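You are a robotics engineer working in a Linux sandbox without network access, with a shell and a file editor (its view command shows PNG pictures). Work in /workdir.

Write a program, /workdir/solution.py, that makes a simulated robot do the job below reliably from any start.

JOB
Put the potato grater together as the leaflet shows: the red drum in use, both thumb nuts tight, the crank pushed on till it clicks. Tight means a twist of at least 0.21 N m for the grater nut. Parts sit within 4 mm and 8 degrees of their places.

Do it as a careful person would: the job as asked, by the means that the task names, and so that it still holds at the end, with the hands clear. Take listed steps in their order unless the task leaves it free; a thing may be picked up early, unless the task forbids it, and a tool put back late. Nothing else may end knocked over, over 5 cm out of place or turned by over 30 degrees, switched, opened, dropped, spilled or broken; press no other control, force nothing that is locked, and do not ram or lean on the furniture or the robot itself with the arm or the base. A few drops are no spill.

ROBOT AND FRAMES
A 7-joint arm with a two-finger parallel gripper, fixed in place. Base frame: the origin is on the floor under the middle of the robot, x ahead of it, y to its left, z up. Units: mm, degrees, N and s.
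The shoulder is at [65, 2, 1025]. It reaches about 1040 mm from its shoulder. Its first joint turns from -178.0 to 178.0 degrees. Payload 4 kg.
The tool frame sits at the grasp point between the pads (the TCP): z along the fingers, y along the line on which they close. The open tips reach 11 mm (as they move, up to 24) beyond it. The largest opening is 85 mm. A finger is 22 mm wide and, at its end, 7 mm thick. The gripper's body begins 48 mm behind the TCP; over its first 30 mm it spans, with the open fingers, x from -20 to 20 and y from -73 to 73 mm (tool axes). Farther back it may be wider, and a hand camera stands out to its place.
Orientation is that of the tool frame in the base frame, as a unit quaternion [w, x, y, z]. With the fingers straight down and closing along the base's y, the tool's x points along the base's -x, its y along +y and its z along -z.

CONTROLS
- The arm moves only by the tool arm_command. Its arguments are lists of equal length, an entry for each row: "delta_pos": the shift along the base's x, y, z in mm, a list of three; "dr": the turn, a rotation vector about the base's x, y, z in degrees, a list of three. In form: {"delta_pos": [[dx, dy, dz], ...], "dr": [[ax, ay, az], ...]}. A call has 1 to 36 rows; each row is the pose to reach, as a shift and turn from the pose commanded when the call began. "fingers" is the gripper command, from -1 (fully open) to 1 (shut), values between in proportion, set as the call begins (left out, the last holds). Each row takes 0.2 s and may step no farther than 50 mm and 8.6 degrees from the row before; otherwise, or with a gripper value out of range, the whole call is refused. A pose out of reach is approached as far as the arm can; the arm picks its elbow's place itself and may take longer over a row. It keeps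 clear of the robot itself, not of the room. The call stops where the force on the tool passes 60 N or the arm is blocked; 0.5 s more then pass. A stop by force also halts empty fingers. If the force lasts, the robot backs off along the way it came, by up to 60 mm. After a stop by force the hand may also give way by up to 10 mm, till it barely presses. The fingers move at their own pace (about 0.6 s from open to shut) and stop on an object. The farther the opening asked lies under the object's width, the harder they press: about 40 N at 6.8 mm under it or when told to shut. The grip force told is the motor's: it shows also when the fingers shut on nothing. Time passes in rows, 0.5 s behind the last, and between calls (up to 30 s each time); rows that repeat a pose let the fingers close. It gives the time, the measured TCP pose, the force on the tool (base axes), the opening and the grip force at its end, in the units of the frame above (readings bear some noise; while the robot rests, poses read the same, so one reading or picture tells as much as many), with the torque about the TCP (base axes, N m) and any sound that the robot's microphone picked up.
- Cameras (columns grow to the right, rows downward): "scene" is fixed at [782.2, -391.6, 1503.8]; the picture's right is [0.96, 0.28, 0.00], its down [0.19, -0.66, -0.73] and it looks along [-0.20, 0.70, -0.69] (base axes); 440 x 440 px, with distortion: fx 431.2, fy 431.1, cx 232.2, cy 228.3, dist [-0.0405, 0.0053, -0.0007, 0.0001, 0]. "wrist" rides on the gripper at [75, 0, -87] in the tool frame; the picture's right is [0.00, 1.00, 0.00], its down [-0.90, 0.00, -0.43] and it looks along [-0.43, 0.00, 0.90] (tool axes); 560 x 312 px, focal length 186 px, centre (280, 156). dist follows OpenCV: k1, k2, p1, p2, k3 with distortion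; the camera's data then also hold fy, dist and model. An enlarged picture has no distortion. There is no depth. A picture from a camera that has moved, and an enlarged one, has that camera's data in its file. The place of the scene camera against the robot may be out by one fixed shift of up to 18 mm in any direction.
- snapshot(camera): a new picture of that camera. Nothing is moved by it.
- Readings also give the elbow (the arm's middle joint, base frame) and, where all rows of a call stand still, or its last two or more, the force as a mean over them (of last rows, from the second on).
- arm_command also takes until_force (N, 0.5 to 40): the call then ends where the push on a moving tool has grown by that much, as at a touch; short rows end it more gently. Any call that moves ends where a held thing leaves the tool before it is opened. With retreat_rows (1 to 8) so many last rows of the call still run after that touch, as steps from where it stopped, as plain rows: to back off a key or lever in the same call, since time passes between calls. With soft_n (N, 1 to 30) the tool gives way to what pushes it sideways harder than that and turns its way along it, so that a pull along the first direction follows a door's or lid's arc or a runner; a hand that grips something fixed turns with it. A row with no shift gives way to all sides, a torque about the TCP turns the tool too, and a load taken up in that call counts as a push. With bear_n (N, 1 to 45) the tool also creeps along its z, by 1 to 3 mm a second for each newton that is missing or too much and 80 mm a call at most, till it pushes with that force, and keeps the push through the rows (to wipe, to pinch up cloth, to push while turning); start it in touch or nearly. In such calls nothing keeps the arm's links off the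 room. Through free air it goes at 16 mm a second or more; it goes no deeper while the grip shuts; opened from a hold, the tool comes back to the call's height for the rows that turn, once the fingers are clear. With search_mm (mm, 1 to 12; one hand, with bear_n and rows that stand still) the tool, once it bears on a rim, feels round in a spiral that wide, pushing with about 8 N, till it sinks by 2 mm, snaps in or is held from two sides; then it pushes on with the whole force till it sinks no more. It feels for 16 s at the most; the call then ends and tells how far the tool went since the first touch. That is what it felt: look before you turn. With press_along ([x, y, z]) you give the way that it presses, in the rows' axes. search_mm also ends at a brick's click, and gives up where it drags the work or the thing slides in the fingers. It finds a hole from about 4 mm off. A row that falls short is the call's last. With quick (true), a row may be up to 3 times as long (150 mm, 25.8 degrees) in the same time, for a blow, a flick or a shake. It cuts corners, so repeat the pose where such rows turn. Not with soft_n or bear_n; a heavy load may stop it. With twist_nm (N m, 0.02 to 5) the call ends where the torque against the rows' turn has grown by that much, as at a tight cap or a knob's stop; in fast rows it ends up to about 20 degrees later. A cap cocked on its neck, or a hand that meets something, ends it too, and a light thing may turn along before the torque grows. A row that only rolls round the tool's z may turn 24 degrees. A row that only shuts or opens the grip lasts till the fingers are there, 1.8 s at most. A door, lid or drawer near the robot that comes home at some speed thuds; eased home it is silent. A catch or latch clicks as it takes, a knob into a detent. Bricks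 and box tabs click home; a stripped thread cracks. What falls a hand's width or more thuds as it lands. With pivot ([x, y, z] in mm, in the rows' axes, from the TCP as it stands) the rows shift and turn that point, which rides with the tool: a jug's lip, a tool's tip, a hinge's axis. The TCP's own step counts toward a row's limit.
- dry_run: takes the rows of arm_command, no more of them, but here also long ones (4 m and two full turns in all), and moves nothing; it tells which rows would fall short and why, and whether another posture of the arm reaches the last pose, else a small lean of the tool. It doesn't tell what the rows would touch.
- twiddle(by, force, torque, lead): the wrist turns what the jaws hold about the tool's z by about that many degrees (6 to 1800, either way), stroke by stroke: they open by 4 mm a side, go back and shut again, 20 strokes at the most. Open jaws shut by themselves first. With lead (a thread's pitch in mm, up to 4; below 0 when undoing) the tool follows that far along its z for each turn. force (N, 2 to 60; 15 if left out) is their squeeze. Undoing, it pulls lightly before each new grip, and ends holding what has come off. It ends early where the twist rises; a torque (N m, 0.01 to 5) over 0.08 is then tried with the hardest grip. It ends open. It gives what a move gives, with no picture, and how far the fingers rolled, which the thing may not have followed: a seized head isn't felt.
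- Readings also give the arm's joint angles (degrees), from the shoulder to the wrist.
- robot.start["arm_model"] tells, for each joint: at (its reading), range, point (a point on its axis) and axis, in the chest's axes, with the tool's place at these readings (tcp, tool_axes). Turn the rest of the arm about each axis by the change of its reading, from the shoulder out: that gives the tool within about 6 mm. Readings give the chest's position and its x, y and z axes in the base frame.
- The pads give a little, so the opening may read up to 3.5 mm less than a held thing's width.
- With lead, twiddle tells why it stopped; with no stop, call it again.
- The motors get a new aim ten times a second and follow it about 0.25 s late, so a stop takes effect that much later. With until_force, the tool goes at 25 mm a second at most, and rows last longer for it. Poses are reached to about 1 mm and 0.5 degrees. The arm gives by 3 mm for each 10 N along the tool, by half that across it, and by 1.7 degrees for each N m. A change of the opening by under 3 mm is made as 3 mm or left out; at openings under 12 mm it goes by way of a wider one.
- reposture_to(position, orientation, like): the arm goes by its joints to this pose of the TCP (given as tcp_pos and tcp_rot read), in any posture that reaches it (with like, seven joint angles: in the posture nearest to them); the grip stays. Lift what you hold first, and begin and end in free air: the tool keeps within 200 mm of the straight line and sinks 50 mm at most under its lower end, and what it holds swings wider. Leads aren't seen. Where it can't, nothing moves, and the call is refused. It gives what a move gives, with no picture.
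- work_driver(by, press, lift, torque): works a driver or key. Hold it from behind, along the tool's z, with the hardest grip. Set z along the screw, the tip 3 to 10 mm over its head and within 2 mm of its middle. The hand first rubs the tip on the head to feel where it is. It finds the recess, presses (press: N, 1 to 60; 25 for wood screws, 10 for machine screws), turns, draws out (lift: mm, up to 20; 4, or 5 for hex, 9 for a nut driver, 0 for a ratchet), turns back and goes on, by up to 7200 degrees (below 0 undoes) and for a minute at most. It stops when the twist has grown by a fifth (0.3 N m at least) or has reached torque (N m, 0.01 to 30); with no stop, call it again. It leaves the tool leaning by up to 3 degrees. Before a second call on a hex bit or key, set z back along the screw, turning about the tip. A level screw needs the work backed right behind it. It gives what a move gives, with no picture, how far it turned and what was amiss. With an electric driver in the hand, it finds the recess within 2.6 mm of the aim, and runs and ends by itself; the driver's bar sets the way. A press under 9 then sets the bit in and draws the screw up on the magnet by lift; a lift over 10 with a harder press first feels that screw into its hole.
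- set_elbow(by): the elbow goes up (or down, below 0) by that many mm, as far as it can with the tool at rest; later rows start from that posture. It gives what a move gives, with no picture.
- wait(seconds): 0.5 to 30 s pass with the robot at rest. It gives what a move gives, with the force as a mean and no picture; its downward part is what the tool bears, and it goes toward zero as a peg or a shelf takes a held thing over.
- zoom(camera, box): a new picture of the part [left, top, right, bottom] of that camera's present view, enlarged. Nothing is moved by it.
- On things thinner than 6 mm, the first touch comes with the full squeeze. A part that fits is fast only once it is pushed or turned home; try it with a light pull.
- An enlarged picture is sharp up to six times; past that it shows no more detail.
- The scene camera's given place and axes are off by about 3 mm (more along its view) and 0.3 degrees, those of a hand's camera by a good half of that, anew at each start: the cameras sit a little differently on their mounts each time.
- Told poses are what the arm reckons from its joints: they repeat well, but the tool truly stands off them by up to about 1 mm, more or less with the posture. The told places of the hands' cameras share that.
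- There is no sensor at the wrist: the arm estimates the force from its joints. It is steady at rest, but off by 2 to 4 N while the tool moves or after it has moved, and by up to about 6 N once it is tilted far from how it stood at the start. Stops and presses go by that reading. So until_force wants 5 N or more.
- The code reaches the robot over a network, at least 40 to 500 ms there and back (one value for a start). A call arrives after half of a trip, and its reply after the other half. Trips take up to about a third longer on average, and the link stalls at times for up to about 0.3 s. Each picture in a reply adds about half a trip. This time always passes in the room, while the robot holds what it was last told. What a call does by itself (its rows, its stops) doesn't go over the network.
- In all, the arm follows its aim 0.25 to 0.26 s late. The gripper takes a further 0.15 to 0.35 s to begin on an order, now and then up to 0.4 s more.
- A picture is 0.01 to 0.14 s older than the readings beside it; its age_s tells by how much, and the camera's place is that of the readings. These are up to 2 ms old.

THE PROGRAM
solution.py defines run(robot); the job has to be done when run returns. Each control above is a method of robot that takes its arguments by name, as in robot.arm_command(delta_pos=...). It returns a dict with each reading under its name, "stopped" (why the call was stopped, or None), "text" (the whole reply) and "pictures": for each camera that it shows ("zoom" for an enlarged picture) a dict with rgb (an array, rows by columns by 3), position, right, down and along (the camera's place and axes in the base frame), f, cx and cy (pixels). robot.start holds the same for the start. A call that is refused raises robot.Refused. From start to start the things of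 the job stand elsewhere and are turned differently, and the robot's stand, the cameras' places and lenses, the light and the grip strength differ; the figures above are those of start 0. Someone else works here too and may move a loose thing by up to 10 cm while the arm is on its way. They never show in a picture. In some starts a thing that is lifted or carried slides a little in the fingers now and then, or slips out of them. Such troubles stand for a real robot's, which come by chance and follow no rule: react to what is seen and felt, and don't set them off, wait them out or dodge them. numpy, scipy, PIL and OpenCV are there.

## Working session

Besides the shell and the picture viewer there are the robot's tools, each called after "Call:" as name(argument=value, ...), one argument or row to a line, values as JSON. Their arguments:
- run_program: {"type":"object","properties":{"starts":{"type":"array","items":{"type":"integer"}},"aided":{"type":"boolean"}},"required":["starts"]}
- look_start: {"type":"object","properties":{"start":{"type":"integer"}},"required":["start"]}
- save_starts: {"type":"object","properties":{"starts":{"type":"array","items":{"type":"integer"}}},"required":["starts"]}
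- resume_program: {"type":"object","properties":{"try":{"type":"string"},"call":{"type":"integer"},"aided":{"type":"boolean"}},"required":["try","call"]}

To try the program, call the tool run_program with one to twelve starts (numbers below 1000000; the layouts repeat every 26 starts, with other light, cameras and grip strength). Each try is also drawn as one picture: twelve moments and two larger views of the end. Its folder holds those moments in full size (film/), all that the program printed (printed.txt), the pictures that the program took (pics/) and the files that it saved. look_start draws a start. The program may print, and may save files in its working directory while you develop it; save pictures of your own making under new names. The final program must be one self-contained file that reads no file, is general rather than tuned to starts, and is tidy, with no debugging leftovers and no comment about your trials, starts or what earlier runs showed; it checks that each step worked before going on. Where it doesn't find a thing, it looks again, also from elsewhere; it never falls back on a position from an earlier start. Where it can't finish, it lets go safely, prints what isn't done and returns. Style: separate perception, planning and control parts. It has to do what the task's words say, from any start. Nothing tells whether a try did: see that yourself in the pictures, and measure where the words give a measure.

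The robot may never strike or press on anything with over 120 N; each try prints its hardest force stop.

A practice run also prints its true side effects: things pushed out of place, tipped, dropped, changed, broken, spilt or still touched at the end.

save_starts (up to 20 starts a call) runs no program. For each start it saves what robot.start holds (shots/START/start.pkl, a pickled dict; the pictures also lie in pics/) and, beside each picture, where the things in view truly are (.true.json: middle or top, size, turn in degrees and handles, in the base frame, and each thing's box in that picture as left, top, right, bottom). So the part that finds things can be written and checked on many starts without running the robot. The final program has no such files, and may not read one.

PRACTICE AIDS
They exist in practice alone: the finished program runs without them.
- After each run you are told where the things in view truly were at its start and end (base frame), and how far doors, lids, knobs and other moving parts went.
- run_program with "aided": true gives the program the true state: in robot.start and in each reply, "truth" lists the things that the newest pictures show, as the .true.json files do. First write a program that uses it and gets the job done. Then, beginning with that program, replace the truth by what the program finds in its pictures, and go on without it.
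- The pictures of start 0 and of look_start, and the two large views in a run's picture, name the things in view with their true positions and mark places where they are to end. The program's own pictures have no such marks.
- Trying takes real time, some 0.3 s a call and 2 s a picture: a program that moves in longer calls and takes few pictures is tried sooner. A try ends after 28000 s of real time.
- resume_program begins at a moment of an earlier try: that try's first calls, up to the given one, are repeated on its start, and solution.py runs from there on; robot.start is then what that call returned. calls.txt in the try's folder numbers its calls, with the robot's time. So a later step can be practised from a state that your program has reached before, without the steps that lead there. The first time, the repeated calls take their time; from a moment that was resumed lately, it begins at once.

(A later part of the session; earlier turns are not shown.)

```bash
cd /workdir && cat src/f_plan.py
```

```text
# ======================================================================================
# Planning
# ======================================================================================

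DOWN = np.diag([-1.0, 1.0, -1.0])


def ramp(value, fine, limit):
    """0 while a value is fine, 1 at its limit, and without end beyond."""
    share = np.maximum((value - fine) / (limit - fine), 0)
    return np.where(share > 1, np.inf, share ** 2)


class Kinematics:
    """The arm with its elbow up. A posture lists azimuth, shoulder, elbow and the three wrist angles."""

    def __init__(self, start):
        model = start["arm_model"]
        points = np.array(model["point"], float)
        self.shoulder = np.r_[points[0, :2], points[1, 2]] + start["chest position"]
        self.upper, self.fore, self.hand = (np.linalg.norm(a - b) for a, b in (
            (points[1], points[3]), (points[3], points[5]), (points[5], model["tcp"])))
        self.longest = self.upper + self.fore - 9

    def polar(self, point):
        return float(np.linalg.norm(point[:2] - self.shoulder[:2])), heading(point - self.shoulder)

    def postures(self, tools):
        """The postures for some tool poses, and the wrist's distances from the shoulder."""
        wrist = tools[:, :3, 3] - self.hand * tools[:, :3, 2] - self.shoulder
        reach = np.linalg.norm(wrist, axis=1)
        azimuth = np.arctan2(wrist[:, 1], wrist[:, 0])
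        elbow = np.arccos(np.clip((reach ** 2 - self.upper ** 2 - self.fore ** 2) / (2 * self.upper * self.fore), -1, 1))
        shoulder = np.arccos(wrist[:, 2] / reach) - np.arctan2(self.fore * np.sin(elbow), self.upper + self.fore * np.cos(elbow))
        forearm = Rotation.from_euler("ZY", np.c_[azimuth, shoulder + elbow]).as_matrix()
        rest = forearm.transpose(0, 2, 1) @ tools[:, :3, :3]
        return np.degrees(np.c_[azimuth, shoulder, elbow, np.arctan2(rest[:, 1, 2], rest[:, 0, 2]),
                                np.arccos(rest[:, 2, 2].clip(-1, 1)), np.arctan2(-rest[:, 2, 1], rest[:, 2, 0])]), reach

    def posture(self, tool):
        return self.postures(tool[None])[0][0]

    def tool(self, posture):
        azimuth, shoulder, elbow, twist, bend, roll = posture
        upper = turn(Z, azimuth) @ turn(Y, shoulder)
        fore = upper @ turn(Y, elbow)
        hand = fore @ turn(Z, twist) @ turn(Y, bend) @ turn(Z, roll + 180)
        return pose(self.shoulder + self.upper * upper[:, 2] + self.fore * fore[:, 2] + self.hand * hand[:, 2], hand)

    def joints(self, tool):
        """The readings of the seven joints in that posture."""
        azimuth, shoulder, elbow, twist, bend, roll = self.posture(tool)
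        return [azimuth, shoulder, 0.0, elbow, -twist, bend, -roll]

    def strain(self, tools):
        """How awkward some tool poses are: 0 if easy, without end if out of reach."""
        postures, reach = self.postures(tools)
        _, _, elbow, twist, bend, roll = postures.T
        return (3 * ramp(reach, self.longest - 30, self.longest) + 3 * ramp(elbow, 130, 141) + 3 * ramp(-bend, -28, -10)
                + 2 * ramp(bend, 95, 111) + 2 * ramp(abs(twist), 50, 115) + 3 * ramp(abs(roll), 105, 155))

    def within_reach(self, tool):
        """The pose, moved on the level towards or away from the shoulder if the arm needs that."""
        wrist = tool[:3, 3] - self.hand * tool[:3, 2] - self.shoulder
        out = np.linalg.norm(wrist[:2])
        most = np.sqrt(max((self.longest - 4) ** 2 - wrist[2] ** 2, 0))
        return shifted(tool, np.r_[wrist[:2], 0] * (np.clip(out, 270, most) / out - 1))


def blend(a, b, share):
    return pose(a[:3, 3] + share * (b[:3, 3] - a[:3, 3]), from_rotvec(share * rotvec(b[:3, :3] @ a[:3, :3].T)) @ a[:3, :3])


def straight(a, b, mm, degrees=8.0):
    """Evenly spaced poses from just after a to b."""
    count = int(np.ceil(max(np.linalg.norm(b[:3, 3] - a[:3, 3]) / mm, turn_size(a, b) / degrees, 1e-6)))
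    return [blend(a, b, (k + 1) / count) for k in range(count)]


@dataclass(eq=False)
class Move:
    """Taking a thing at one tool pose, with the fingers opened so far, and putting it in a seat."""
    pick: np.ndarray
    opening: float
    hold: Hold
    seat: Seat
    goal: np.ndarray
    cost: float


@dataclass(eq=False)
class Load:
    """A thing in the hand: its pose in the tool frame as last measured and as it was gripped or came to rest after
    a slide, the opening that it gives, and the tries to put it."""
    thing: Thing
    within: np.ndarray
    gripped: np.ndarray
    width: float
    move: Move
    tries: int = 0


class Planner:
    BACK_OFF = 45.0
    RELEASE = 8.0
    TALLEST = 150.0

    def __init__(self, scene, kinematics):
        self.scene, self.kinematics = scene, kinematics

    def ease(self, tools, lean_cost):
        """The cost of some poses for taking or putting, before looking at what is in the way."""
        lean = np.degrees(np.arccos(np.clip(-tools[:, 2, 2], -1, 1)))
        backed = tools.copy()
        backed[:, :3, 3] -= self.BACK_OFF * tools[:, :3, 2]
        return (self.kinematics.strain(tools) + 0.3 * self.kinematics.strain(backed)
                + lean_cost * ramp(lean, 0, 66))

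    def hand_room(self, tool, opening, things, backs=(0.0,), way=None):
        way = tool[:3, 2] if way is None else way
        room = 7.0
        for back in backs:
            room = self.scene.clearance(hand_solids(round(opening)), shifted(tool, -back * way), things, room)
            if room < 1:
                break
        return room

    @staticmethod
    def squeeze_cost(room):
        return float(4 * ramp(-room, -7, -1.2))

    def pick_cost(self, thing, tool, hold, things):
        """The cost of what is near the hand as it comes, closes and lifts, and the opening to come with."""
        room = self.hand_room(tool, hold.width, things, (0, 15, 35), -Z)
        best = (np.inf, None)
        for extra, cost in ((18, 0.0), (12, 0.6), (8, 1.5)) if room > 1.2 else ():
            opening = min(max(hold.width + extra, 16), 85)
            if self.hand_room(tool, opening, [thing], (0, 12, 25)) > 1.2:
                near = min(room, self.hand_room(tool, opening, things, (0, 12, 25, self.BACK_OFF)))
                best = min(best, (cost + self.squeeze_cost(near), opening), key=lambda option: option[0])
                if near >= room:
                    break
        return best

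    def put_cost(self, tool, hold, seat, things):
        room = self.hand_room(tool, hold.width, things, (0, 12, 25, 50), seat.way)
        if room > 1.2:
            room = min(room, self.hand_room(tool, hold.width + self.RELEASE, things, (0, 12, 25, self.BACK_OFF)) + 1)
        return self.squeeze_cost(room)

    def goals(self, kind, seat):
        """The poses that count as being in a seat."""
        if seat.name == "crank":
            return [(seat.pose @ pose(rot=turn(Z, a)), abs(a) / 90) for a in range(-90, 91, 15)]
        return [(seat.pose @ twin, 0.0) for twin in kind.twins]

    def direct(self, thing, seat, start=None, limit=np.inf, ignored=(), picks=None):
        """The cheapest way to take a thing and put it in a seat in one go, if it costs less than the limit."""
        kind, start = thing.kind, thing.pose if start is None else start
        things, picks = self.scene.others(thing, *ignored), {} if picks is None else picks
        stand_in = Thing(thing.name, kind, start)
        holds = [hold for hold in kind.holds if self.suits(hold, seat)]
        tools = np.array([hold.tool for hold in holds])
        goals, extras = zip(*self.goals(kind, seat))
        takes = np.array([start @ twin for twin in kind.twins])[None] @ tools[:, None]
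        puts = np.array(goals)[None] @ tools[:, None]
        take_ease = self.ease(takes.reshape(-1, 4, 4), 6).reshape(len(holds), -1)
        put_ease = self.ease(puts.reshape(-1, 4, 4), 10 if seat.engage else 6).reshape(len(holds), -1) + extras
        floor = take_ease.min(1) + put_ease.min(1) + [hold.cost for hold in holds]
        best = None
        for h in np.argsort(floor):
            if floor[h] >= limit:
                break
            hold = holds[h]
            if hold not in picks:
                picks[hold] = self.cheapest(take_ease[h], lambda k: self.pick_cost(stand_in, takes[h, k], hold, things))
            take_cost, take, opening = picks[hold]
            if hold.cost + take_cost + put_ease[h].min() >= limit:
                continue
            put_cost, put, _ = self.cheapest(put_ease[h], lambda k: (self.put_cost(puts[h, k], hold, seat, things), None))
            if hold.cost + take_cost + put_cost < limit:
                limit = hold.cost + take_cost + put_cost
                best = Move(takes[h, take], opening, hold, seat, goals[put], limit)
        return best

    def placing(self, thing, hold, seats):
        """The cheapest way to put a thing, held as it is, in one of the seats."""
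        things, best = self.scene.others(thing), None
        for seat in seats:
            goals, extras = zip(*self.goals(thing.kind, seat))
            puts = np.array(goals) @ hold.tool
            ease = self.ease(puts, 10 if seat.engage else 6) + extras
            if best is None or ease.min() < best.cost:
                cost, k, _ = self.cheapest(ease, lambda k: (self.put_cost(puts[k], hold, seat, things), None))
                if cost < (best.cost if best else np.inf):
                    best = Move(None, hold.width, hold, seat, goals[k], cost)
        return best

    def onward(self, load):
        """The move for a load: as planned, or planned anew if it has shifted, or to a stand if that fails."""
        thing, move, hold = load.thing, load.move, Hold(inverse(load.within), load.width, 0)
        mm, degrees = thing.kind.apart(load.within, inverse(move.hold.tool))
        seat = move.seat.pattern.on(move.seat.carrier) if move.seat.carrier else move.seat
        if load.tries >= 3 or (seat.name == "nut" and hold.tool[2, 2] > -0.995):
            move = None
        elif mm > 3 or degrees > 5 or not np.allclose(seat.pose, move.seat.pose):
            move = self.placing(thing, hold, [seat])
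        return move or self.placing(thing, hold, self.stands(thing))

    @staticmethod
    def cheapest(ease, further):
        """The least sum of a known cost and a further one that is worked out only where it may matter."""
        best = (np.inf, None, None)
        for k in np.argsort(ease):
            if ease[k] >= best[0] - 0.05:
                break
            cost, detail = further(k)
            if ease[k] + cost < best[0]:
                best = (ease[k] + cost, k, detail)
        return best

    @staticmethod
    def suits(hold, seat):
        """A nut is turned by the wrist, so the tool has to lie along its axis."""
        return seat.name != "nut" or hold.tool[2, 2] < -0.999

    def free_spots(self, thing, count):
        """Level places near the arm's easy reach with room to put a thing down."""
        scene, shoulder = self.scene, self.kinematics.shoulder
        grid = np.array([shoulder + turn(Z, azimuth) @ (out, 0, 0)
                         for out in range(380, 690, 15) for azimuth in np.arange(-180, 180, 1.5)])
        grid = grid[scene.inside_rim(grid) > 40]
        grid[:, 2], edge = scene.table, scene.inside_rim(grid) - 25
        for board in scene.others():
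            if board.name.endswith("board") or board is scene.base:
                inside = (board.shape.high[:2] - np.abs(apply(inverse(board.pose), grid)[:, :2])).min(1)
                grid[inside > 0, 2] += BOARD_TOP
                edge = np.minimum(edge, -inside if board is scene.base else np.abs(inside))
        points = np.vstack([apply(other.pose, np.vstack([other.shape.wire, other.shape.skin_at]))
                            for other in scene.others(thing)])
        away = cKDTree(points[points[:, 2] > scene.table + BOARD_TOP + 3, :2]).query(grid[:, :2])[0]
        merit = np.where(edge > 0.85 * thing.shape.radius + 4, np.minimum(away, 90 + 0.1 * away), 0)
        merit = merit - np.abs(np.linalg.norm(grid[:, :2] - shoulder[:2], axis=1) - 530) / 12
        spots = []
        while len(spots) < count and merit.max() > thing.shape.radius + 3:
            spots.append(grid[merit.argmax()])
            merit[np.linalg.norm(grid - spots[-1], axis=1) < 90] = 0
        return spots

    def stands(self, thing):
        """Seats in which a thing can be put by: a drum in a socket or in the cradle, others on a free spot."""
        seats = []
        if thing.name.endswith("drum"):
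            seats = [Seat("socket", pose((*at, 12)), 22).on(board)
                     for board in self.scene.named("socket board") if board.pose is not None for at in SPARE_SOCKETS]
            seats += [Seat("cradle", pose(CRADLE, turn(Z, yaw) @ LYING) @ pose(-58 * Z)).on(board)
                      for board in self.scene.named("parts board") if board.pose is not None for yaw in (0, 180)]
            loose = [other for other in self.scene.others(thing) if not other.name.endswith("board")]
            seats = [seat for seat in seats if self.scene.clearance(thing.shape, seat.pose, loose, 6) >= 6]
        for spot, up in itertools.product([] if seats else self.free_spots(thing, 2), thing.kind.rests):
            if thing.name.endswith(("plate", "brush", "drum")) and up is not X:
                continue
            upright = turn_between(up, Z)
            steps = 1 if up[2] and not thing.kind.spin else 6 if up[2] and thing.kind.spin == 2 else 12
            for yaw in 30 * np.arange(steps):
                rot = turn(Z, yaw) @ upright
                middle = rot @ thing.shape.middle
                seats.append(Seat("spot", pose(spot - (*middle[:2], (thing.shape.corners @ rot[2]).min()), rot)))
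        return seats

    def next_move(self, thing, seat):
        """The move that puts a thing in its seat, or else the one that puts it by for a better grip.
        Also gives the cost of the whole way to the seat."""
        detour, picks = 7.0, {}
        best = self.direct(thing, seat, picks=picks)
        total = best.cost if best else np.inf
        astray = angle_between(thing.pose[2, :3], seat.pose[2, :3])
        for stand in self.stands(thing) if total > detour + 1 else ():
            first = self.direct(thing, stand, limit=total - detour, picks=picks)
            if first is None:
                continue
            second = self.direct(thing, seat, start=stand.pose, limit=total - detour - first.cost)
            left = angle_between(stand.pose[2, :3], seat.pose[2, :3])
            rest = second.cost if second else 100 + left if left < astray - 30 else np.inf
            if first.cost + detour + rest < total:
                best, total = first, first.cost + detour + rest
        return best, total

    def aside(self, thing):
        """The cheapest move that puts a thing by."""
        best, picks = None, {}
        for stand in self.stands(thing):
            best = self.direct(thing, stand, limit=best.cost if best else np.inf, picks=picks) or best
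        return best

    def in_the_way(self, thing, seat, cost):
        """The loose parts that lean on a thing or on the base, or without which it is much easier to fit."""
        scene, found = self.scene, []
        for other in scene.loose_parts(thing):
            gap = min(scene.clearance(thing.shape, shifted(where, 300 * Z), [Thing(other.name, other.kind, shifted(other.pose, 300 * Z))], 99)
                      for where in (thing.pose, seat.pose))
            if gap < 3 and other.tilt > max(8, thing.tilt):
                found.append(other)
            elif gap < 70 and cost > 14 and self.direct(thing, seat, limit=min(cost - 12, 25), ignored=[other]):
                found.append(other)
        return found

    def room_along(self, tools, opening, load, enough):
        """The least room for the hand, and for what it holds, along some tool poses."""
        things = self.scene.others(load.thing if load else None)
        for tool in tools:
            enough = self.scene.clearance(hand_solids(round(opening)), tool, things, enough)
            if load:
                enough = self.scene.clearance(load.thing.shape, tool @ load.within, things, enough)
        return enough

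    def swing(self, a, b):
        """Tool poses from a to b along which the joints turn evenly, at a pace that swells and fades."""
        first, last = self.kinematics.posture(a), self.kinematics.posture(b)
        shares = np.linspace(0, 1, 25)
        tools = [self.kinematics.tool(first + share * (last - first)) for share in shares]
        rows = np.cumsum([0] + [max(np.linalg.norm(p[:3, 3] - q[:3, 3]) / 42, turn_size(p, q) / 7.4, 1e-6)
                                for p, q in zip(tools, tools[1:])])
        paces = np.r_[0.4, np.ones(int(rows[-1])), 0.4]
        marks = np.interp(np.cumsum(paces) / paces.sum() * rows[-1], rows, shares)
        return [self.kinematics.tool(first + share * (last - first)) for share in marks[:-1]] + [b]

    def route(self, a, b, opening, load=None):
        """Tool poses from a to b: up, across and down, as low as leaves room."""
        ends = self.room_along([a, b], opening, load, 28)
        far = np.linalg.norm(a[:3, 3] - b[:3, 3]) > 60 or turn_size(a, b) > 20
        best = (-np.inf, None)
        for rise in (0, 25, 50, 80, 110, 145, 185, 230, 280):
            level = min(a[2, 3], b[2, 3]) + rise
            over_a, over_b = (self.kinematics.within_reach(shifted(end, (level - end[2, 3]) * Z))
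                              if level > end[2, 3] + 3 else end for end in (a, b))
            up = straight(a, over_a, 30) + [over_a] if over_a is not a else []
            down = [over_b] + straight(over_b, b, 30) if over_b is not b else []
            across = self.swing(over_a, over_b)
            between = [blend(p, q, 0.5) for p, q in zip([over_a] + across, across)]
            wanted = 28 if far else min(ends - 1, 12)
            merit = min(self.room_along(across[:-1] + between, opening, load, wanted) - wanted,
                        4 * (self.room_along(up + down, opening, load, 6) - min(ends - 1, 6)))
            if merit > best[0] + 2:
                best = (merit, up + across + down)
            if merit >= 0:
                return up + across + down
        return best[1]

    def clear_distance(self, thing, goal, seat, least):
        """How far before its goal a thing has to be to have good room, there and above."""
        things = self.scene.others(thing)
        tight = [back for back in np.arange(least, 150, 6) if seat.way[2] < -0.5 or back == least
                 if self.scene.clearance(thing.shape, shifted(goal, -back * seat.way), things, 12) < 12]
        return max(tight) + 6 if tight else least

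    def lookout(self, azimuth, side):
        """A tool pose high above the table, fingers down, with the camera turned to one side."""
        return pose(self.kinematics.shoulder + turn(Z, azimuth) @ (560, 0, 65), turn(Z, azimuth + (90 * side or 180)) @ DOWN)

    def calibration_poses(self, mount, target, start):
        """Tool poses that look at a point from the left and from the right, upright and leaning."""
        azimuth, tools = self.kinematics.polar(target)[1], []
        first = np.sign(self.kinematics.posture(start)[5]) or 1
        for yaw, lean in ((100, 0), (100, 25), (0, 0), (-100, 25), (-100, 0)):
            options = []
            for less, distance in itertools.product((0, 20, 40), (260, 290, 320, 350)):
                rot = turn(Z, azimuth + 180 - first * np.sign(yaw) * (abs(yaw) - less)) @ turn(Y, lean) @ DOWN
                ray = unit((-0.5, 0, 1)) if not lean else unit((-1, 0, 1))
                options.append(pose(target - rot @ (mount[:3, 3] + distance * ray), rot))
            free = [tool for tool, strain in zip(options, self.kinematics.strain(np.array(options)))
                    if strain < 3 and self.room_along([tool], 85, None, 35) >= 35
                    and apply(tool, hand_solids(85).vertices)[:, 2].min() > self.scene.table + self.TALLEST + 25]
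            tools += free[:1]
        return tools

    def viewpoints(self, mount, target, radius, start, left_out=(), count=2):
        """Tool poses, fingers down, from which the camera sees a ball well and from different sides."""
        things = [thing for thing in self.scene.others(*left_out) if not thing.name.endswith("board")]
        azimuth, distance = self.kinematics.polar(target)[1], max(215, 2.2 * radius)
        tools, costs = [], []
        for yaw, ahead, aside, scale in itertools.product(range(-120, 121, 30), (22, 38), (-0.6, -0.3, 0, 0.3, 0.6), (1, 1.3, 1.7)):
            rot = turn(Z, azimuth + 180 + yaw) @ DOWN
            ray = unit((-np.sin(np.radians(ahead)), aside, np.cos(np.radians(ahead))))
            if ahead > 30 or abs(aside) < 0.1:
                tools.append(pose(target - rot @ (mount[:3, 3] + scale * distance * ray), rot))
                costs.append(5 * (scale - 1) + abs(aside))
        tools = np.array(tools)
        eyes = (tools @ mount)[:, :3, 3]
        postures = self.kinematics.postures(tools)[0]
        costs = np.array(costs) + self.kinematics.strain(tools)
        spots = target + 0.6 * radius * spread_directions(14) * (1, 1, 0.4)
        chosen, here = [], self.kinematics.posture(start)

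        def hindrance(k):
            if self.room_along([tools[k]], 85, None, 35) < 35:
                return np.inf, None
            hidden = hand_solids(85, False).hides(apply(inverse(tools[k]), spots), mount[:3, 3])
            for thing in things:
                back = inverse(thing.pose)
                hidden |= thing.shape.hides(apply(back, spots + 0.5 * radius * unit(eyes[k] - spots)), apply(back, eyes[k]))
            return 6 * hidden.mean(), None

        for _ in range(count):
            travel = np.abs(postures - here).max(1) / 60
            k = self.cheapest(costs + travel, hindrance)[1]
            if k is None:
                break
            chosen.append(tools[k])
            here = postures[k]
            apart = np.degrees(np.arccos(np.clip(unit(eyes - target) @ unit(eyes[k] - target), -1, 1)))
            costs = costs + 8 * np.maximum(1 - apart / 42, 0)
        return chosen
```

```bash
cd /workdir && cat src/h_job.py
```

```text
class Mover:
    """Moves the hand, and what it holds, through free air."""

    def __init__(self, arm, planner):
        self.arm, self.planner, self.kinematics = arm, planner, planner.kinematics
        self.load = None

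    def check(self, stopped):
        if self.load and self.arm.opening < 1.2:
            raise Setback(f"the {self.load.thing.name} slipped out")
        if stopped:
            raise Setback(stopped)

    def travel(self, tool):
        """Goes to a pose by a free way, with the elbow up."""
        arm = self.arm
        self.check(arm.follow(self.planner.route(arm.tool, tool, arm.opening, self.load)))
        if abs(arm.reply["joint angles"][2]) > 20:
            self.check(arm.call("set_elbow", by=120))
        if arm.distance(tool) > 2.5 or turn_size(arm.tool, tool) > 1.5:
            self.check(arm.line(tool))
        if arm.distance(tool) > 6 or turn_size(arm.tool, tool) > 4:
            raise Setback("the arm fell short")

    def shift(self, by, pace=10):
        self.check(self.arm.line(self.kinematics.within_reach(shifted(self.arm.tool, by)), pace))

    def back_off(self):
        self.shift(-Planner.BACK_OFF * self.arm.tool[:3, 2])

    def reposture(self, tool):
        """Rises to the height of a pose and goes there in the posture that the arm works in."""
        arm = self.arm
        self.shift(max(tool[2, 3] + 40 - arm.tool[2, 3], 0) * Z, 40)
        high = shifted(tool, 30 * Z)
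        self.check(arm.call("reposture_to", position=high[:3, 3].tolist(), like=self.kinematics.joints(high),
                            orientation=np.roll(Rotation.from_matrix(high[:3, :3]).as_quat(), 1).tolist()))

    def cramped(self):
        """Whether the joints are far from the posture that the arm works in."""
        return np.abs(np.array(self.arm.reply["joint angles"]) - self.kinematics.joints(self.arm.tool)).max() > 45


class Watcher:
    """Takes the camera to where it can see, and keeps the scene up to date."""

    def __init__(self, mover, start):
        self.mover, self.arm, self.planner, self.scene = mover, mover.arm, mover.planner, mover.planner.scene
        self.facing = table_bearing(start["pictures"]["scene"], mover.kinematics.shoulder)

    def view(self, picture):
        return View(picture, self.arm.tool, self.arm.opening, self.scene.camera)

    def view_of(self, shape, where, margin):
        corners = apply(where, shape.corners)
        return self.view(self.arm.picture_of(np.vstack([corners + margin * way for way in (X, Y, -X, -Y)])))

    def view_around(self, point, radius):
        return self.view(self.arm.picture_of(point + circle(radius, 0, sides=12)))

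    def sweep(self, side):
        """Wide views from a ring high above the table."""
        views = []
        for offset in np.arange(-45, 56, 20):
            tool = self.planner.lookout(self.facing + side * offset, side)
            if self.scene.table is not None:
                self.mover.travel(tool)
            elif views:
                self.mover.check(self.arm.follow(self.planner.swing(self.arm.tool, tool)))
            else:
                self.mover.reposture(tool)
            views.append(self.view(self.arm.wide_picture()))
        return views

    def survey(self):
        """Finds the table and all that is on it."""
        scene = self.scene
        views = self.sweep(1)
        scene.camera.balance_on_table([view.rgb for view in views])
        scene.find_table(views)
        if not scene.find_base(views):
            views += self.sweep(-1)
            scene.find_table(views)
            if not scene.find_base(views):
                raise Setback("the base is not to be seen")
        self.facing = self.planner.kinematics.polar(scene.base.middle)[1]
        leaflet = scene.named("leaflet")[0]
        scene.find(leaflet, views)
        scene.calibrate(self.views_of_base())
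        views += self.sweep(-1)
        scene.find_table(views)
        scene.find(leaflet, views)
        scene.find_missing(views)
        scene.find_missing(views)

    def views_of_base(self):
        base, views = self.scene.base, []
        for tool in self.planner.calibration_poses(self.arm.mount, base.middle, self.arm.tool):
            self.mover.travel(tool)
            views.append(self.view_of(base.shape, base.pose, 8))
        return views

    def look_at(self, target, radius, *left_out):
        """Goes in turn to two places from which a ball shows well."""
        for tool in self.planner.viewpoints(self.arm.mount, target, radius, self.arm.tool, left_out):
            self.mover.travel(tool)
            if self.arm.opening < 80 and not self.mover.load:
                self.arm.open_to(85)
            yield

    def inspect(self, thing):
        """Looks at a thing from two sides, and checks what stands around it. Gives the close views, if it is there."""
        scene, close, wide = self.scene, [], []
        for _ in self.look_at(thing.middle, thing.shape.radius, thing):
            close.append(self.view_of(thing.shape, thing.pose, 14))
            wide.append(self.view_around(thing.middle - 10 * Z, 140))
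        if close and scene.find_near(thing, close, thing.pose):
            scene.square_up(thing, close)
            scene.find_again(scene.review(wide, thing), wide)
            return close
        thing.pose = None
        if wide:
            scene.find_again(scene.review(wide) + [thing], wide)
        return None

    def inspect_crank(self, crank, seat):
        """Whether the crank shows on its shaft."""
        hub = apply(seat.pose, 30 * Z)
        return self.scene.find_on_shaft(crank, [self.view_around(hub, 95) for _ in self.look_at(hub, 65, crank)], seat)

    def seek_below(self, thing, point):
        """Seeks a thing that fell from a point."""
        target = np.r_[point[:2], self.scene.table + 30]
        views = [self.view_around(target, 170) for _ in self.look_at(target, 110)]
        if views:
            self.scene.find_again(self.scene.review(views) + [thing], views)

    def seek_all(self, side):
        """Looks the whole table over for things that have gone."""
        scene, views = self.scene, self.sweep(side)
        held = [self.mover.load.thing] if self.mover.load else []
        if scene.fit(scene.base, views).quality < scene.FOUND:
            scene.find_base(views)
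        scene.find_again(scene.review(views) + [t for t in scene.things if t.pose is None and t not in held], views)

    def locate(self, thing):
        """Makes sure where a thing is, seeking all over the table if it has gone. Gives close views of it."""
        for side in (1, -1, 0):
            for _ in range(2):
                views = thing.pose is not None and self.inspect(thing)
                if views:
                    return views
            if side:
                thing.pose = None
                self.seek_all(side)
        raise Setback(f"the {thing.name} is not to be seen")

    def measure_load(self):
        """Measures how the held thing sits in the fingers. Gives whether it could."""
        load, tool = self.mover.load, self.arm.tool
        corners = apply(tool @ load.gripped, load.thing.shape.corners)
        picture = self.arm.picture_of(np.vstack([corners + way for way in (*circle(8, 0, sides=4), -20 * Z)]))
        fit, slid = self.scene.fit_held(load.thing, tool @ load.gripped, self.view(picture))
        if fit.quality > 0.45:
            load.within = inverse(tool) @ fit.pose
            load.gripped = load.within if slid else load.gripped
        return fit.quality > 0.45

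    def sight(self, seat, goal):
        """The goal as the camera sees it from here, or None if the seat does not show where it should."""
        carrier, load = seat.carrier, self.mover.load
        if carrier is None:
            return goal
        held = Thing("held", load.thing.kind, self.arm.tool @ load.within)
        fit = refine(carrier.shape, carrier.pose, [self.view_around(goal[:3, 3], 75)], self.scene.others(carrier) + [held],
                     3, (2, 2, 1.5, 0.25, 0.25, 1))
        if fit.edges > 0.5:
            return fit.pose @ inverse(carrier.pose) @ goal
        return goal if fit.shown < 1 else None


class Fitter:
    """Takes things and puts them in their seats."""

    THREAD, PITCH = 6.5, 1.0

    def __init__(self, watcher):
        self.watcher, self.mover, self.arm = watcher, watcher.mover, watcher.arm
        self.planner, self.scene = watcher.planner, watcher.scene
        self.fast = set()

    def reach_down(self, tool):
        """Brings the open fingers gently from where they are backed off to a pose."""
        arm, above = self.arm, tool @ pose(-Planner.BACK_OFF * Z)
        if arm.follow([above] + straight(above, tool, 5) + [tool], until_force=9) and arm.distance(tool) > 2.5:
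            arm.line(above)
            raise Setback("the fingers met something on their way")

    def take(self, thing, move, views):
        arm, scene, before = self.arm, self.scene, thing.pose
        arm.open_to(move.opening)
        self.mover.travel(move.pick @ pose(-Planner.BACK_OFF * Z))
        view = self.watcher.view_of(thing.shape, before, 12)
        if scene.fit(thing, [view], give=(2, 2, 2, 3, 3, 3)).quality < 0.5:
            raise Setback(f"the {thing.name} has been moved")
        now = scene.fit(thing, views + [view], 2).pose
        self.reach_down(shifted(move.pick, apply(now @ inverse(before), move.pick[:3, 3]) - move.pick[:3, 3]))
        arm.open_to(0)
        if not -6 < arm.opening - move.hold.width < 4 or arm.opening < 1.2:
            arm.open_to(move.opening)
            self.mover.back_off()
            raise Setback(f"the fingers did not close on the {thing.name}")
        within = inverse(move.hold.tool)
        self.mover.load, thing.pose = Load(thing, within, within, arm.opening, move), None
        if arm.line(shifted(arm.tool, 14 * Z), 4, until_force=10) and arm.opening > 1.2:
            self.let_go()
            self.mover.back_off()
            raise Setback(f"the {thing.name} is held fast")
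        self.mover.check(None)
        self.mover.shift(24 * Z, 8)
        self.watcher.measure_load()

    def tool_for(self, move, goal, back):
        """The tool pose that brings the load to so far before a goal."""
        load = self.mover.load
        if not load.thing.kind.spin:
            planned = move.goal @ move.hold.tool @ load.within
            goal = pose(goal[:3, 3], turn_between(planned[:3, 2], goal[:3, 2]) @ planned[:3, :3])
        return shifted(goal, -back * move.seat.way) @ inverse(load.within)

    def line_up(self, move):
        """Brings the load just before its seat, and gives the tool pose at which it will be home."""
        seat, arm, load = move.seat, self.arm, self.mover.load
        low = seat.engage + 6
        high = self.planner.clear_distance(load.thing, move.goal, seat, low)
        self.mover.travel(self.tool_for(move, move.goal, high))
        for back in (high, low, low) if high > low + 12 else (low, low):
            if not self.watcher.measure_load() and seat.engage:
                raise Setback(f"it does not show how the {load.thing.name} sits in the fingers")
            seen = self.watcher.sight(seat, move.goal)
            if seen is None:
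                raise SeatGone(f"the {seat.carrier.name} is not where it was")
            tool = self.tool_for(move, seen, back)
            mm, degrees = load.thing.kind.apart(arm.tool @ load.within, tool @ load.within)
            if back == low and mm < 0.6 and degrees < 0.7:
                break
            if degrees > 7 or load.thing.kind.apart(load.within, inverse(move.hold.tool))[0] > 6:
                raise Setback(f"the {load.thing.name} has slid in the fingers")
            level = shifted(tool, seat.way * ((arm.tool[:3, 3] - tool[:3, 3]) @ seat.way))
            self.mover.check(arm.follow(straight(arm.tool, level, 6, 3) + [level] + straight(level, tool, 15) + [tool]))
        return self.tool_for(move, seen, 0)

    def short_of(self, home, seat):
        return float((home[:3, 3] - self.arm.tool[:3, 3]) @ seat.way)

    def withdraw(self, home, seat):
        self.mover.shift((self.short_of(home, seat) - seat.engage - 8) * seat.way, 6)
        raise Setback(f"the {self.mover.load.thing.name} does not go in")

    def slide_in(self, home, seat, enough, beyond=5):
        """Slides the load along its way till it is at most so far short of home, feeling for the seat if it catches."""
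        arm, start = self.arm, shifted(home, -self.short_of(home, seat) * seat.way)
        arm.follow([start] + straight(start, shifted(home, beyond * seat.way), 2.5), until_force=7)
        self.mover.check(None)
        if self.short_of(home, seat) > enough and seat.engage:
            arm.stay(3, bear_n=4 + 6 * self.mover.load.tries, search_mm=3, press_along=seat.way.tolist())
            self.mover.check(None)
            if self.short_of(home, seat) > max(enough, 0.25 * seat.engage):
                self.withdraw(home, seat)

    def push_on(self, home, seat):
        """Pushes the crank on till it clicks, then draws the drum, which gives way, back to the middle."""
        arm, clicks = self.arm, self.arm.clicks
        self.slide_in(home, seat, 1.5, 3)
        for depth in np.arange(5, 19, 1.5):
            if arm.clicks > clicks or -np.dot(arm.reply["contact_force"], seat.way) > 42:
                break
            self.mover.check(arm.line(shifted(home, depth * seat.way), 2))
        if arm.clicks == clicks:
            self.withdraw(home, seat)
        self.fast.add(self.mover.load.thing)
        self.mover.check(arm.line(home, 2))

    def let_go(self):
        load, self.mover.load = self.mover.load, None
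        self.scene.put(load.thing, self.arm.tool @ load.within)
        self.arm.open_to(max(load.width + Planner.RELEASE + 1.5, 16))

    def tighten(self, nut, seat):
        """Turns a nut that is between the fingers down its stud till the twist rises, well above what is asked."""
        arm, height = self.arm, seat.misfit(nut)[0]
        torques = [0.3, 0.3, 0.25, 0.25]
        for _ in range(7):
            turns = min(max(height, 0) / self.PITCH + 0.7, 4)
            stopped = arm.call("twiddle", by=360 * turns, lead=self.PITCH, torque=torques[0])
            nut.pose = shifted(seat.pose, max(height - turns * self.PITCH, 0) * Z if not stopped else 0 * Z)
            fit = refine(nut.shape, nut.pose, [self.watcher.view_of(nut.shape, nut.pose, 15)], [], 3, (1, 1, 4, 2, 2, 2))
            if fit.quality < 0.5:
                break
            nut.pose, height = fit.pose, seat.misfit(Thing(nut.name, nut.kind, fit.pose))[0]
            if stopped and "twist" in stopped and height < 1.5:
                self.fast.add(nut)
                break
            if stopped:
                arm.call("twiddle", by=-200, lead=-self.PITCH)
            elif height < 0.7 and len(torques) > 1:
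                torques.pop(0)
        self.mover.back_off()
        arm.roll(arm.reply["joint angles"][6])

    def tighten_again(self, nut, seat):
        hold = next(hold for hold in nut.kind.holds if Planner.suits(hold, seat))
        move = self.planner.placing(nut, hold, [seat])
        if move is None:
            raise Setback("there is no room to turn the nut")
        tool = shifted(move.goal @ hold.tool, max(seat.misfit(nut)[0], 0) * Z)
        self.arm.open_to(hold.width + 12)
        self.mover.travel(tool @ pose(-Planner.BACK_OFF * Z))
        self.reach_down(tool)
        self.tighten(nut, seat)

    def put(self):
        """Puts the load where it is to go, or by if that fails."""
        load = self.mover.load
        move = self.planner.onward(load)
        load.tries += 1
        if move is None or load.tries > 6:
            return self.put_down()
        load.move, seat = move, move.seat
        home = self.line_up(move)
        if seat.name == "crank":
            self.push_on(home, seat)
        else:
            self.slide_in(home, seat, 2.5 + self.THREAD * (seat.name == "nut"))
        if seat.name == "nut":
            self.mover.load, load.thing.pose = None, self.arm.tool @ load.within
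            return self.tighten(load.thing, seat)
        self.let_go()
        return self.mover.back_off()

    def put_down(self):
        """Lowers the load, turned as it is, on to a free spot and lets it go."""
        arm, load = self.arm, self.mover.load
        at = arm.tool @ load.within
        lowest = np.r_[apply(at, load.thing.shape.middle)[:2], apply(at, load.thing.shape.corners)[:, 2].min()]
        for spot in self.planner.free_spots(load.thing, 1):
            with contextlib.suppress(Setback):
                self.mover.travel(shifted(arm.tool, spot + 40 * Z - lowest))
        drop = apply(arm.tool @ load.within, load.thing.shape.corners)[:, 2].min() - self.scene.table
        arm.line(shifted(arm.tool, -(drop + 10) * Z), 5, until_force=6)
        self.let_go()
        self.mover.back_off()


class Job:
    """Works through the leaflet's steps."""

    ROUNDS = 14

    def __init__(self, robot, start):
        self.arm, self.scene = Arm(robot, start), Scene()
        self.planner = Planner(self.scene, Kinematics(start))
        self.mover = Mover(self.arm, self.planner)
        self.watcher = Watcher(self.mover, start)
        self.fitter = Fitter(self.watcher)

    def choose(self, step):
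        """Of the parts that suit a step, the one that is easiest to fit."""
        seat = step.on(self.scene.base)

        def cost(thing):
            move = None if thing.pose is None else self.planner.direct(thing, seat)
            return (thing.pose is None, move.cost if move else np.inf)

        things = [thing for thing in self.scene.named(step.name) if thing not in self.scene.fitted.values()]
        return things[0] if len(things) == 1 else min(things, key=cost)

    def fetch(self, thing, seat, views):
        """Takes the thing, or first one that is in its way."""
        move, cost = self.planner.next_move(thing, seat)
        for other in self.planner.in_the_way(thing, seat, cost):
            other_views = self.watcher.locate(other)
            aside = self.planner.aside(other)
            if aside:
                return self.fitter.take(other, aside, other_views)
        if move is None:
            raise Setback(f"there is no way to take the {thing.name}")
        return self.fitter.take(thing, move, views)

    def advance(self, step, thing):
        """Looks at how a step stands and does what comes next. Gives whether it is done."""
        if step.name == "crank" and thing in self.fitter.fast:
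            if self.watcher.inspect_crank(thing, step.on(self.scene.base)):
                return True
        if not self.mover.load:
            views, seat = self.watcher.locate(thing), step.on(self.scene.base)
            short, aside, degrees = seat.misfit(thing)
            fast = thing in self.fitter.fast or step.name not in ("nut", "crank")
            if np.hypot(short, aside) < 3 and degrees < 5 and fast:
                return True
            self.fitter.fast.discard(thing)
            if step.name == "nut" and short < Fitter.THREAD + 2 and aside < 3 and degrees < 10:
                self.fitter.tighten_again(thing, seat)
                return False
            self.fetch(thing, seat, views)
        self.fitter.put()
        return False

    def recover(self, setback):
        """Brings the hand clear after a setback, and seeks what has slipped out of it or has been moved."""
        arm, mover, load = self.arm, self.mover, self.mover.load
        arm.stay(2)
        lost, place = load and arm.opening < 1.2, arm.tool[:3, 3]
        if lost:
            mover.load = None
        mover.shift(25 * Z)
        if mover.cramped():
            mover.reposture(self.planner.lookout(self.planner.kinematics.polar(place)[1], 0))
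        if lost:
            self.watcher.seek_below(load.thing, place)
        elif isinstance(setback, SeatGone) and load.tries > 1:
            self.watcher.seek_all(1)

    def complete(self, step):
        thing, last = self.choose(step), None
        for _ in range(self.ROUNDS):
            try:
                if self.advance(step, thing):
                    self.scene.fitted[step] = thing
                    return
            except Setback as setback:
                last = setback
                with contextlib.suppress(Setback):
                    self.recover(setback)
        raise Setback(last or f"the {step.name} does not sit")

    def finish(self):
        """Leaves the hand empty, open and clear."""
        with contextlib.suppress(Setback):
            if self.mover.load:
                self.fitter.put_down()
        with contextlib.suppress(Setback):
            self.mover.shift(max(self.planner.lookout(0, 0)[2, 3] - self.arm.tool[2, 3], 0) * Z, 30)

    def run(self):
        try:
            self.watcher.survey()
            for step in SEATS:
                if step not in self.scene.fitted:
                    self.complete(step)
            print("The grater is put together.")
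        except Setback as setback:
            left = [step.name for step in SEATS if step not in self.scene.fitted]
            print(f"Stopped, as {setback}. Not fitted: {', '.join(left)}.")
        self.finish()


def run(robot):
    Job(robot, robot.start).run()
```

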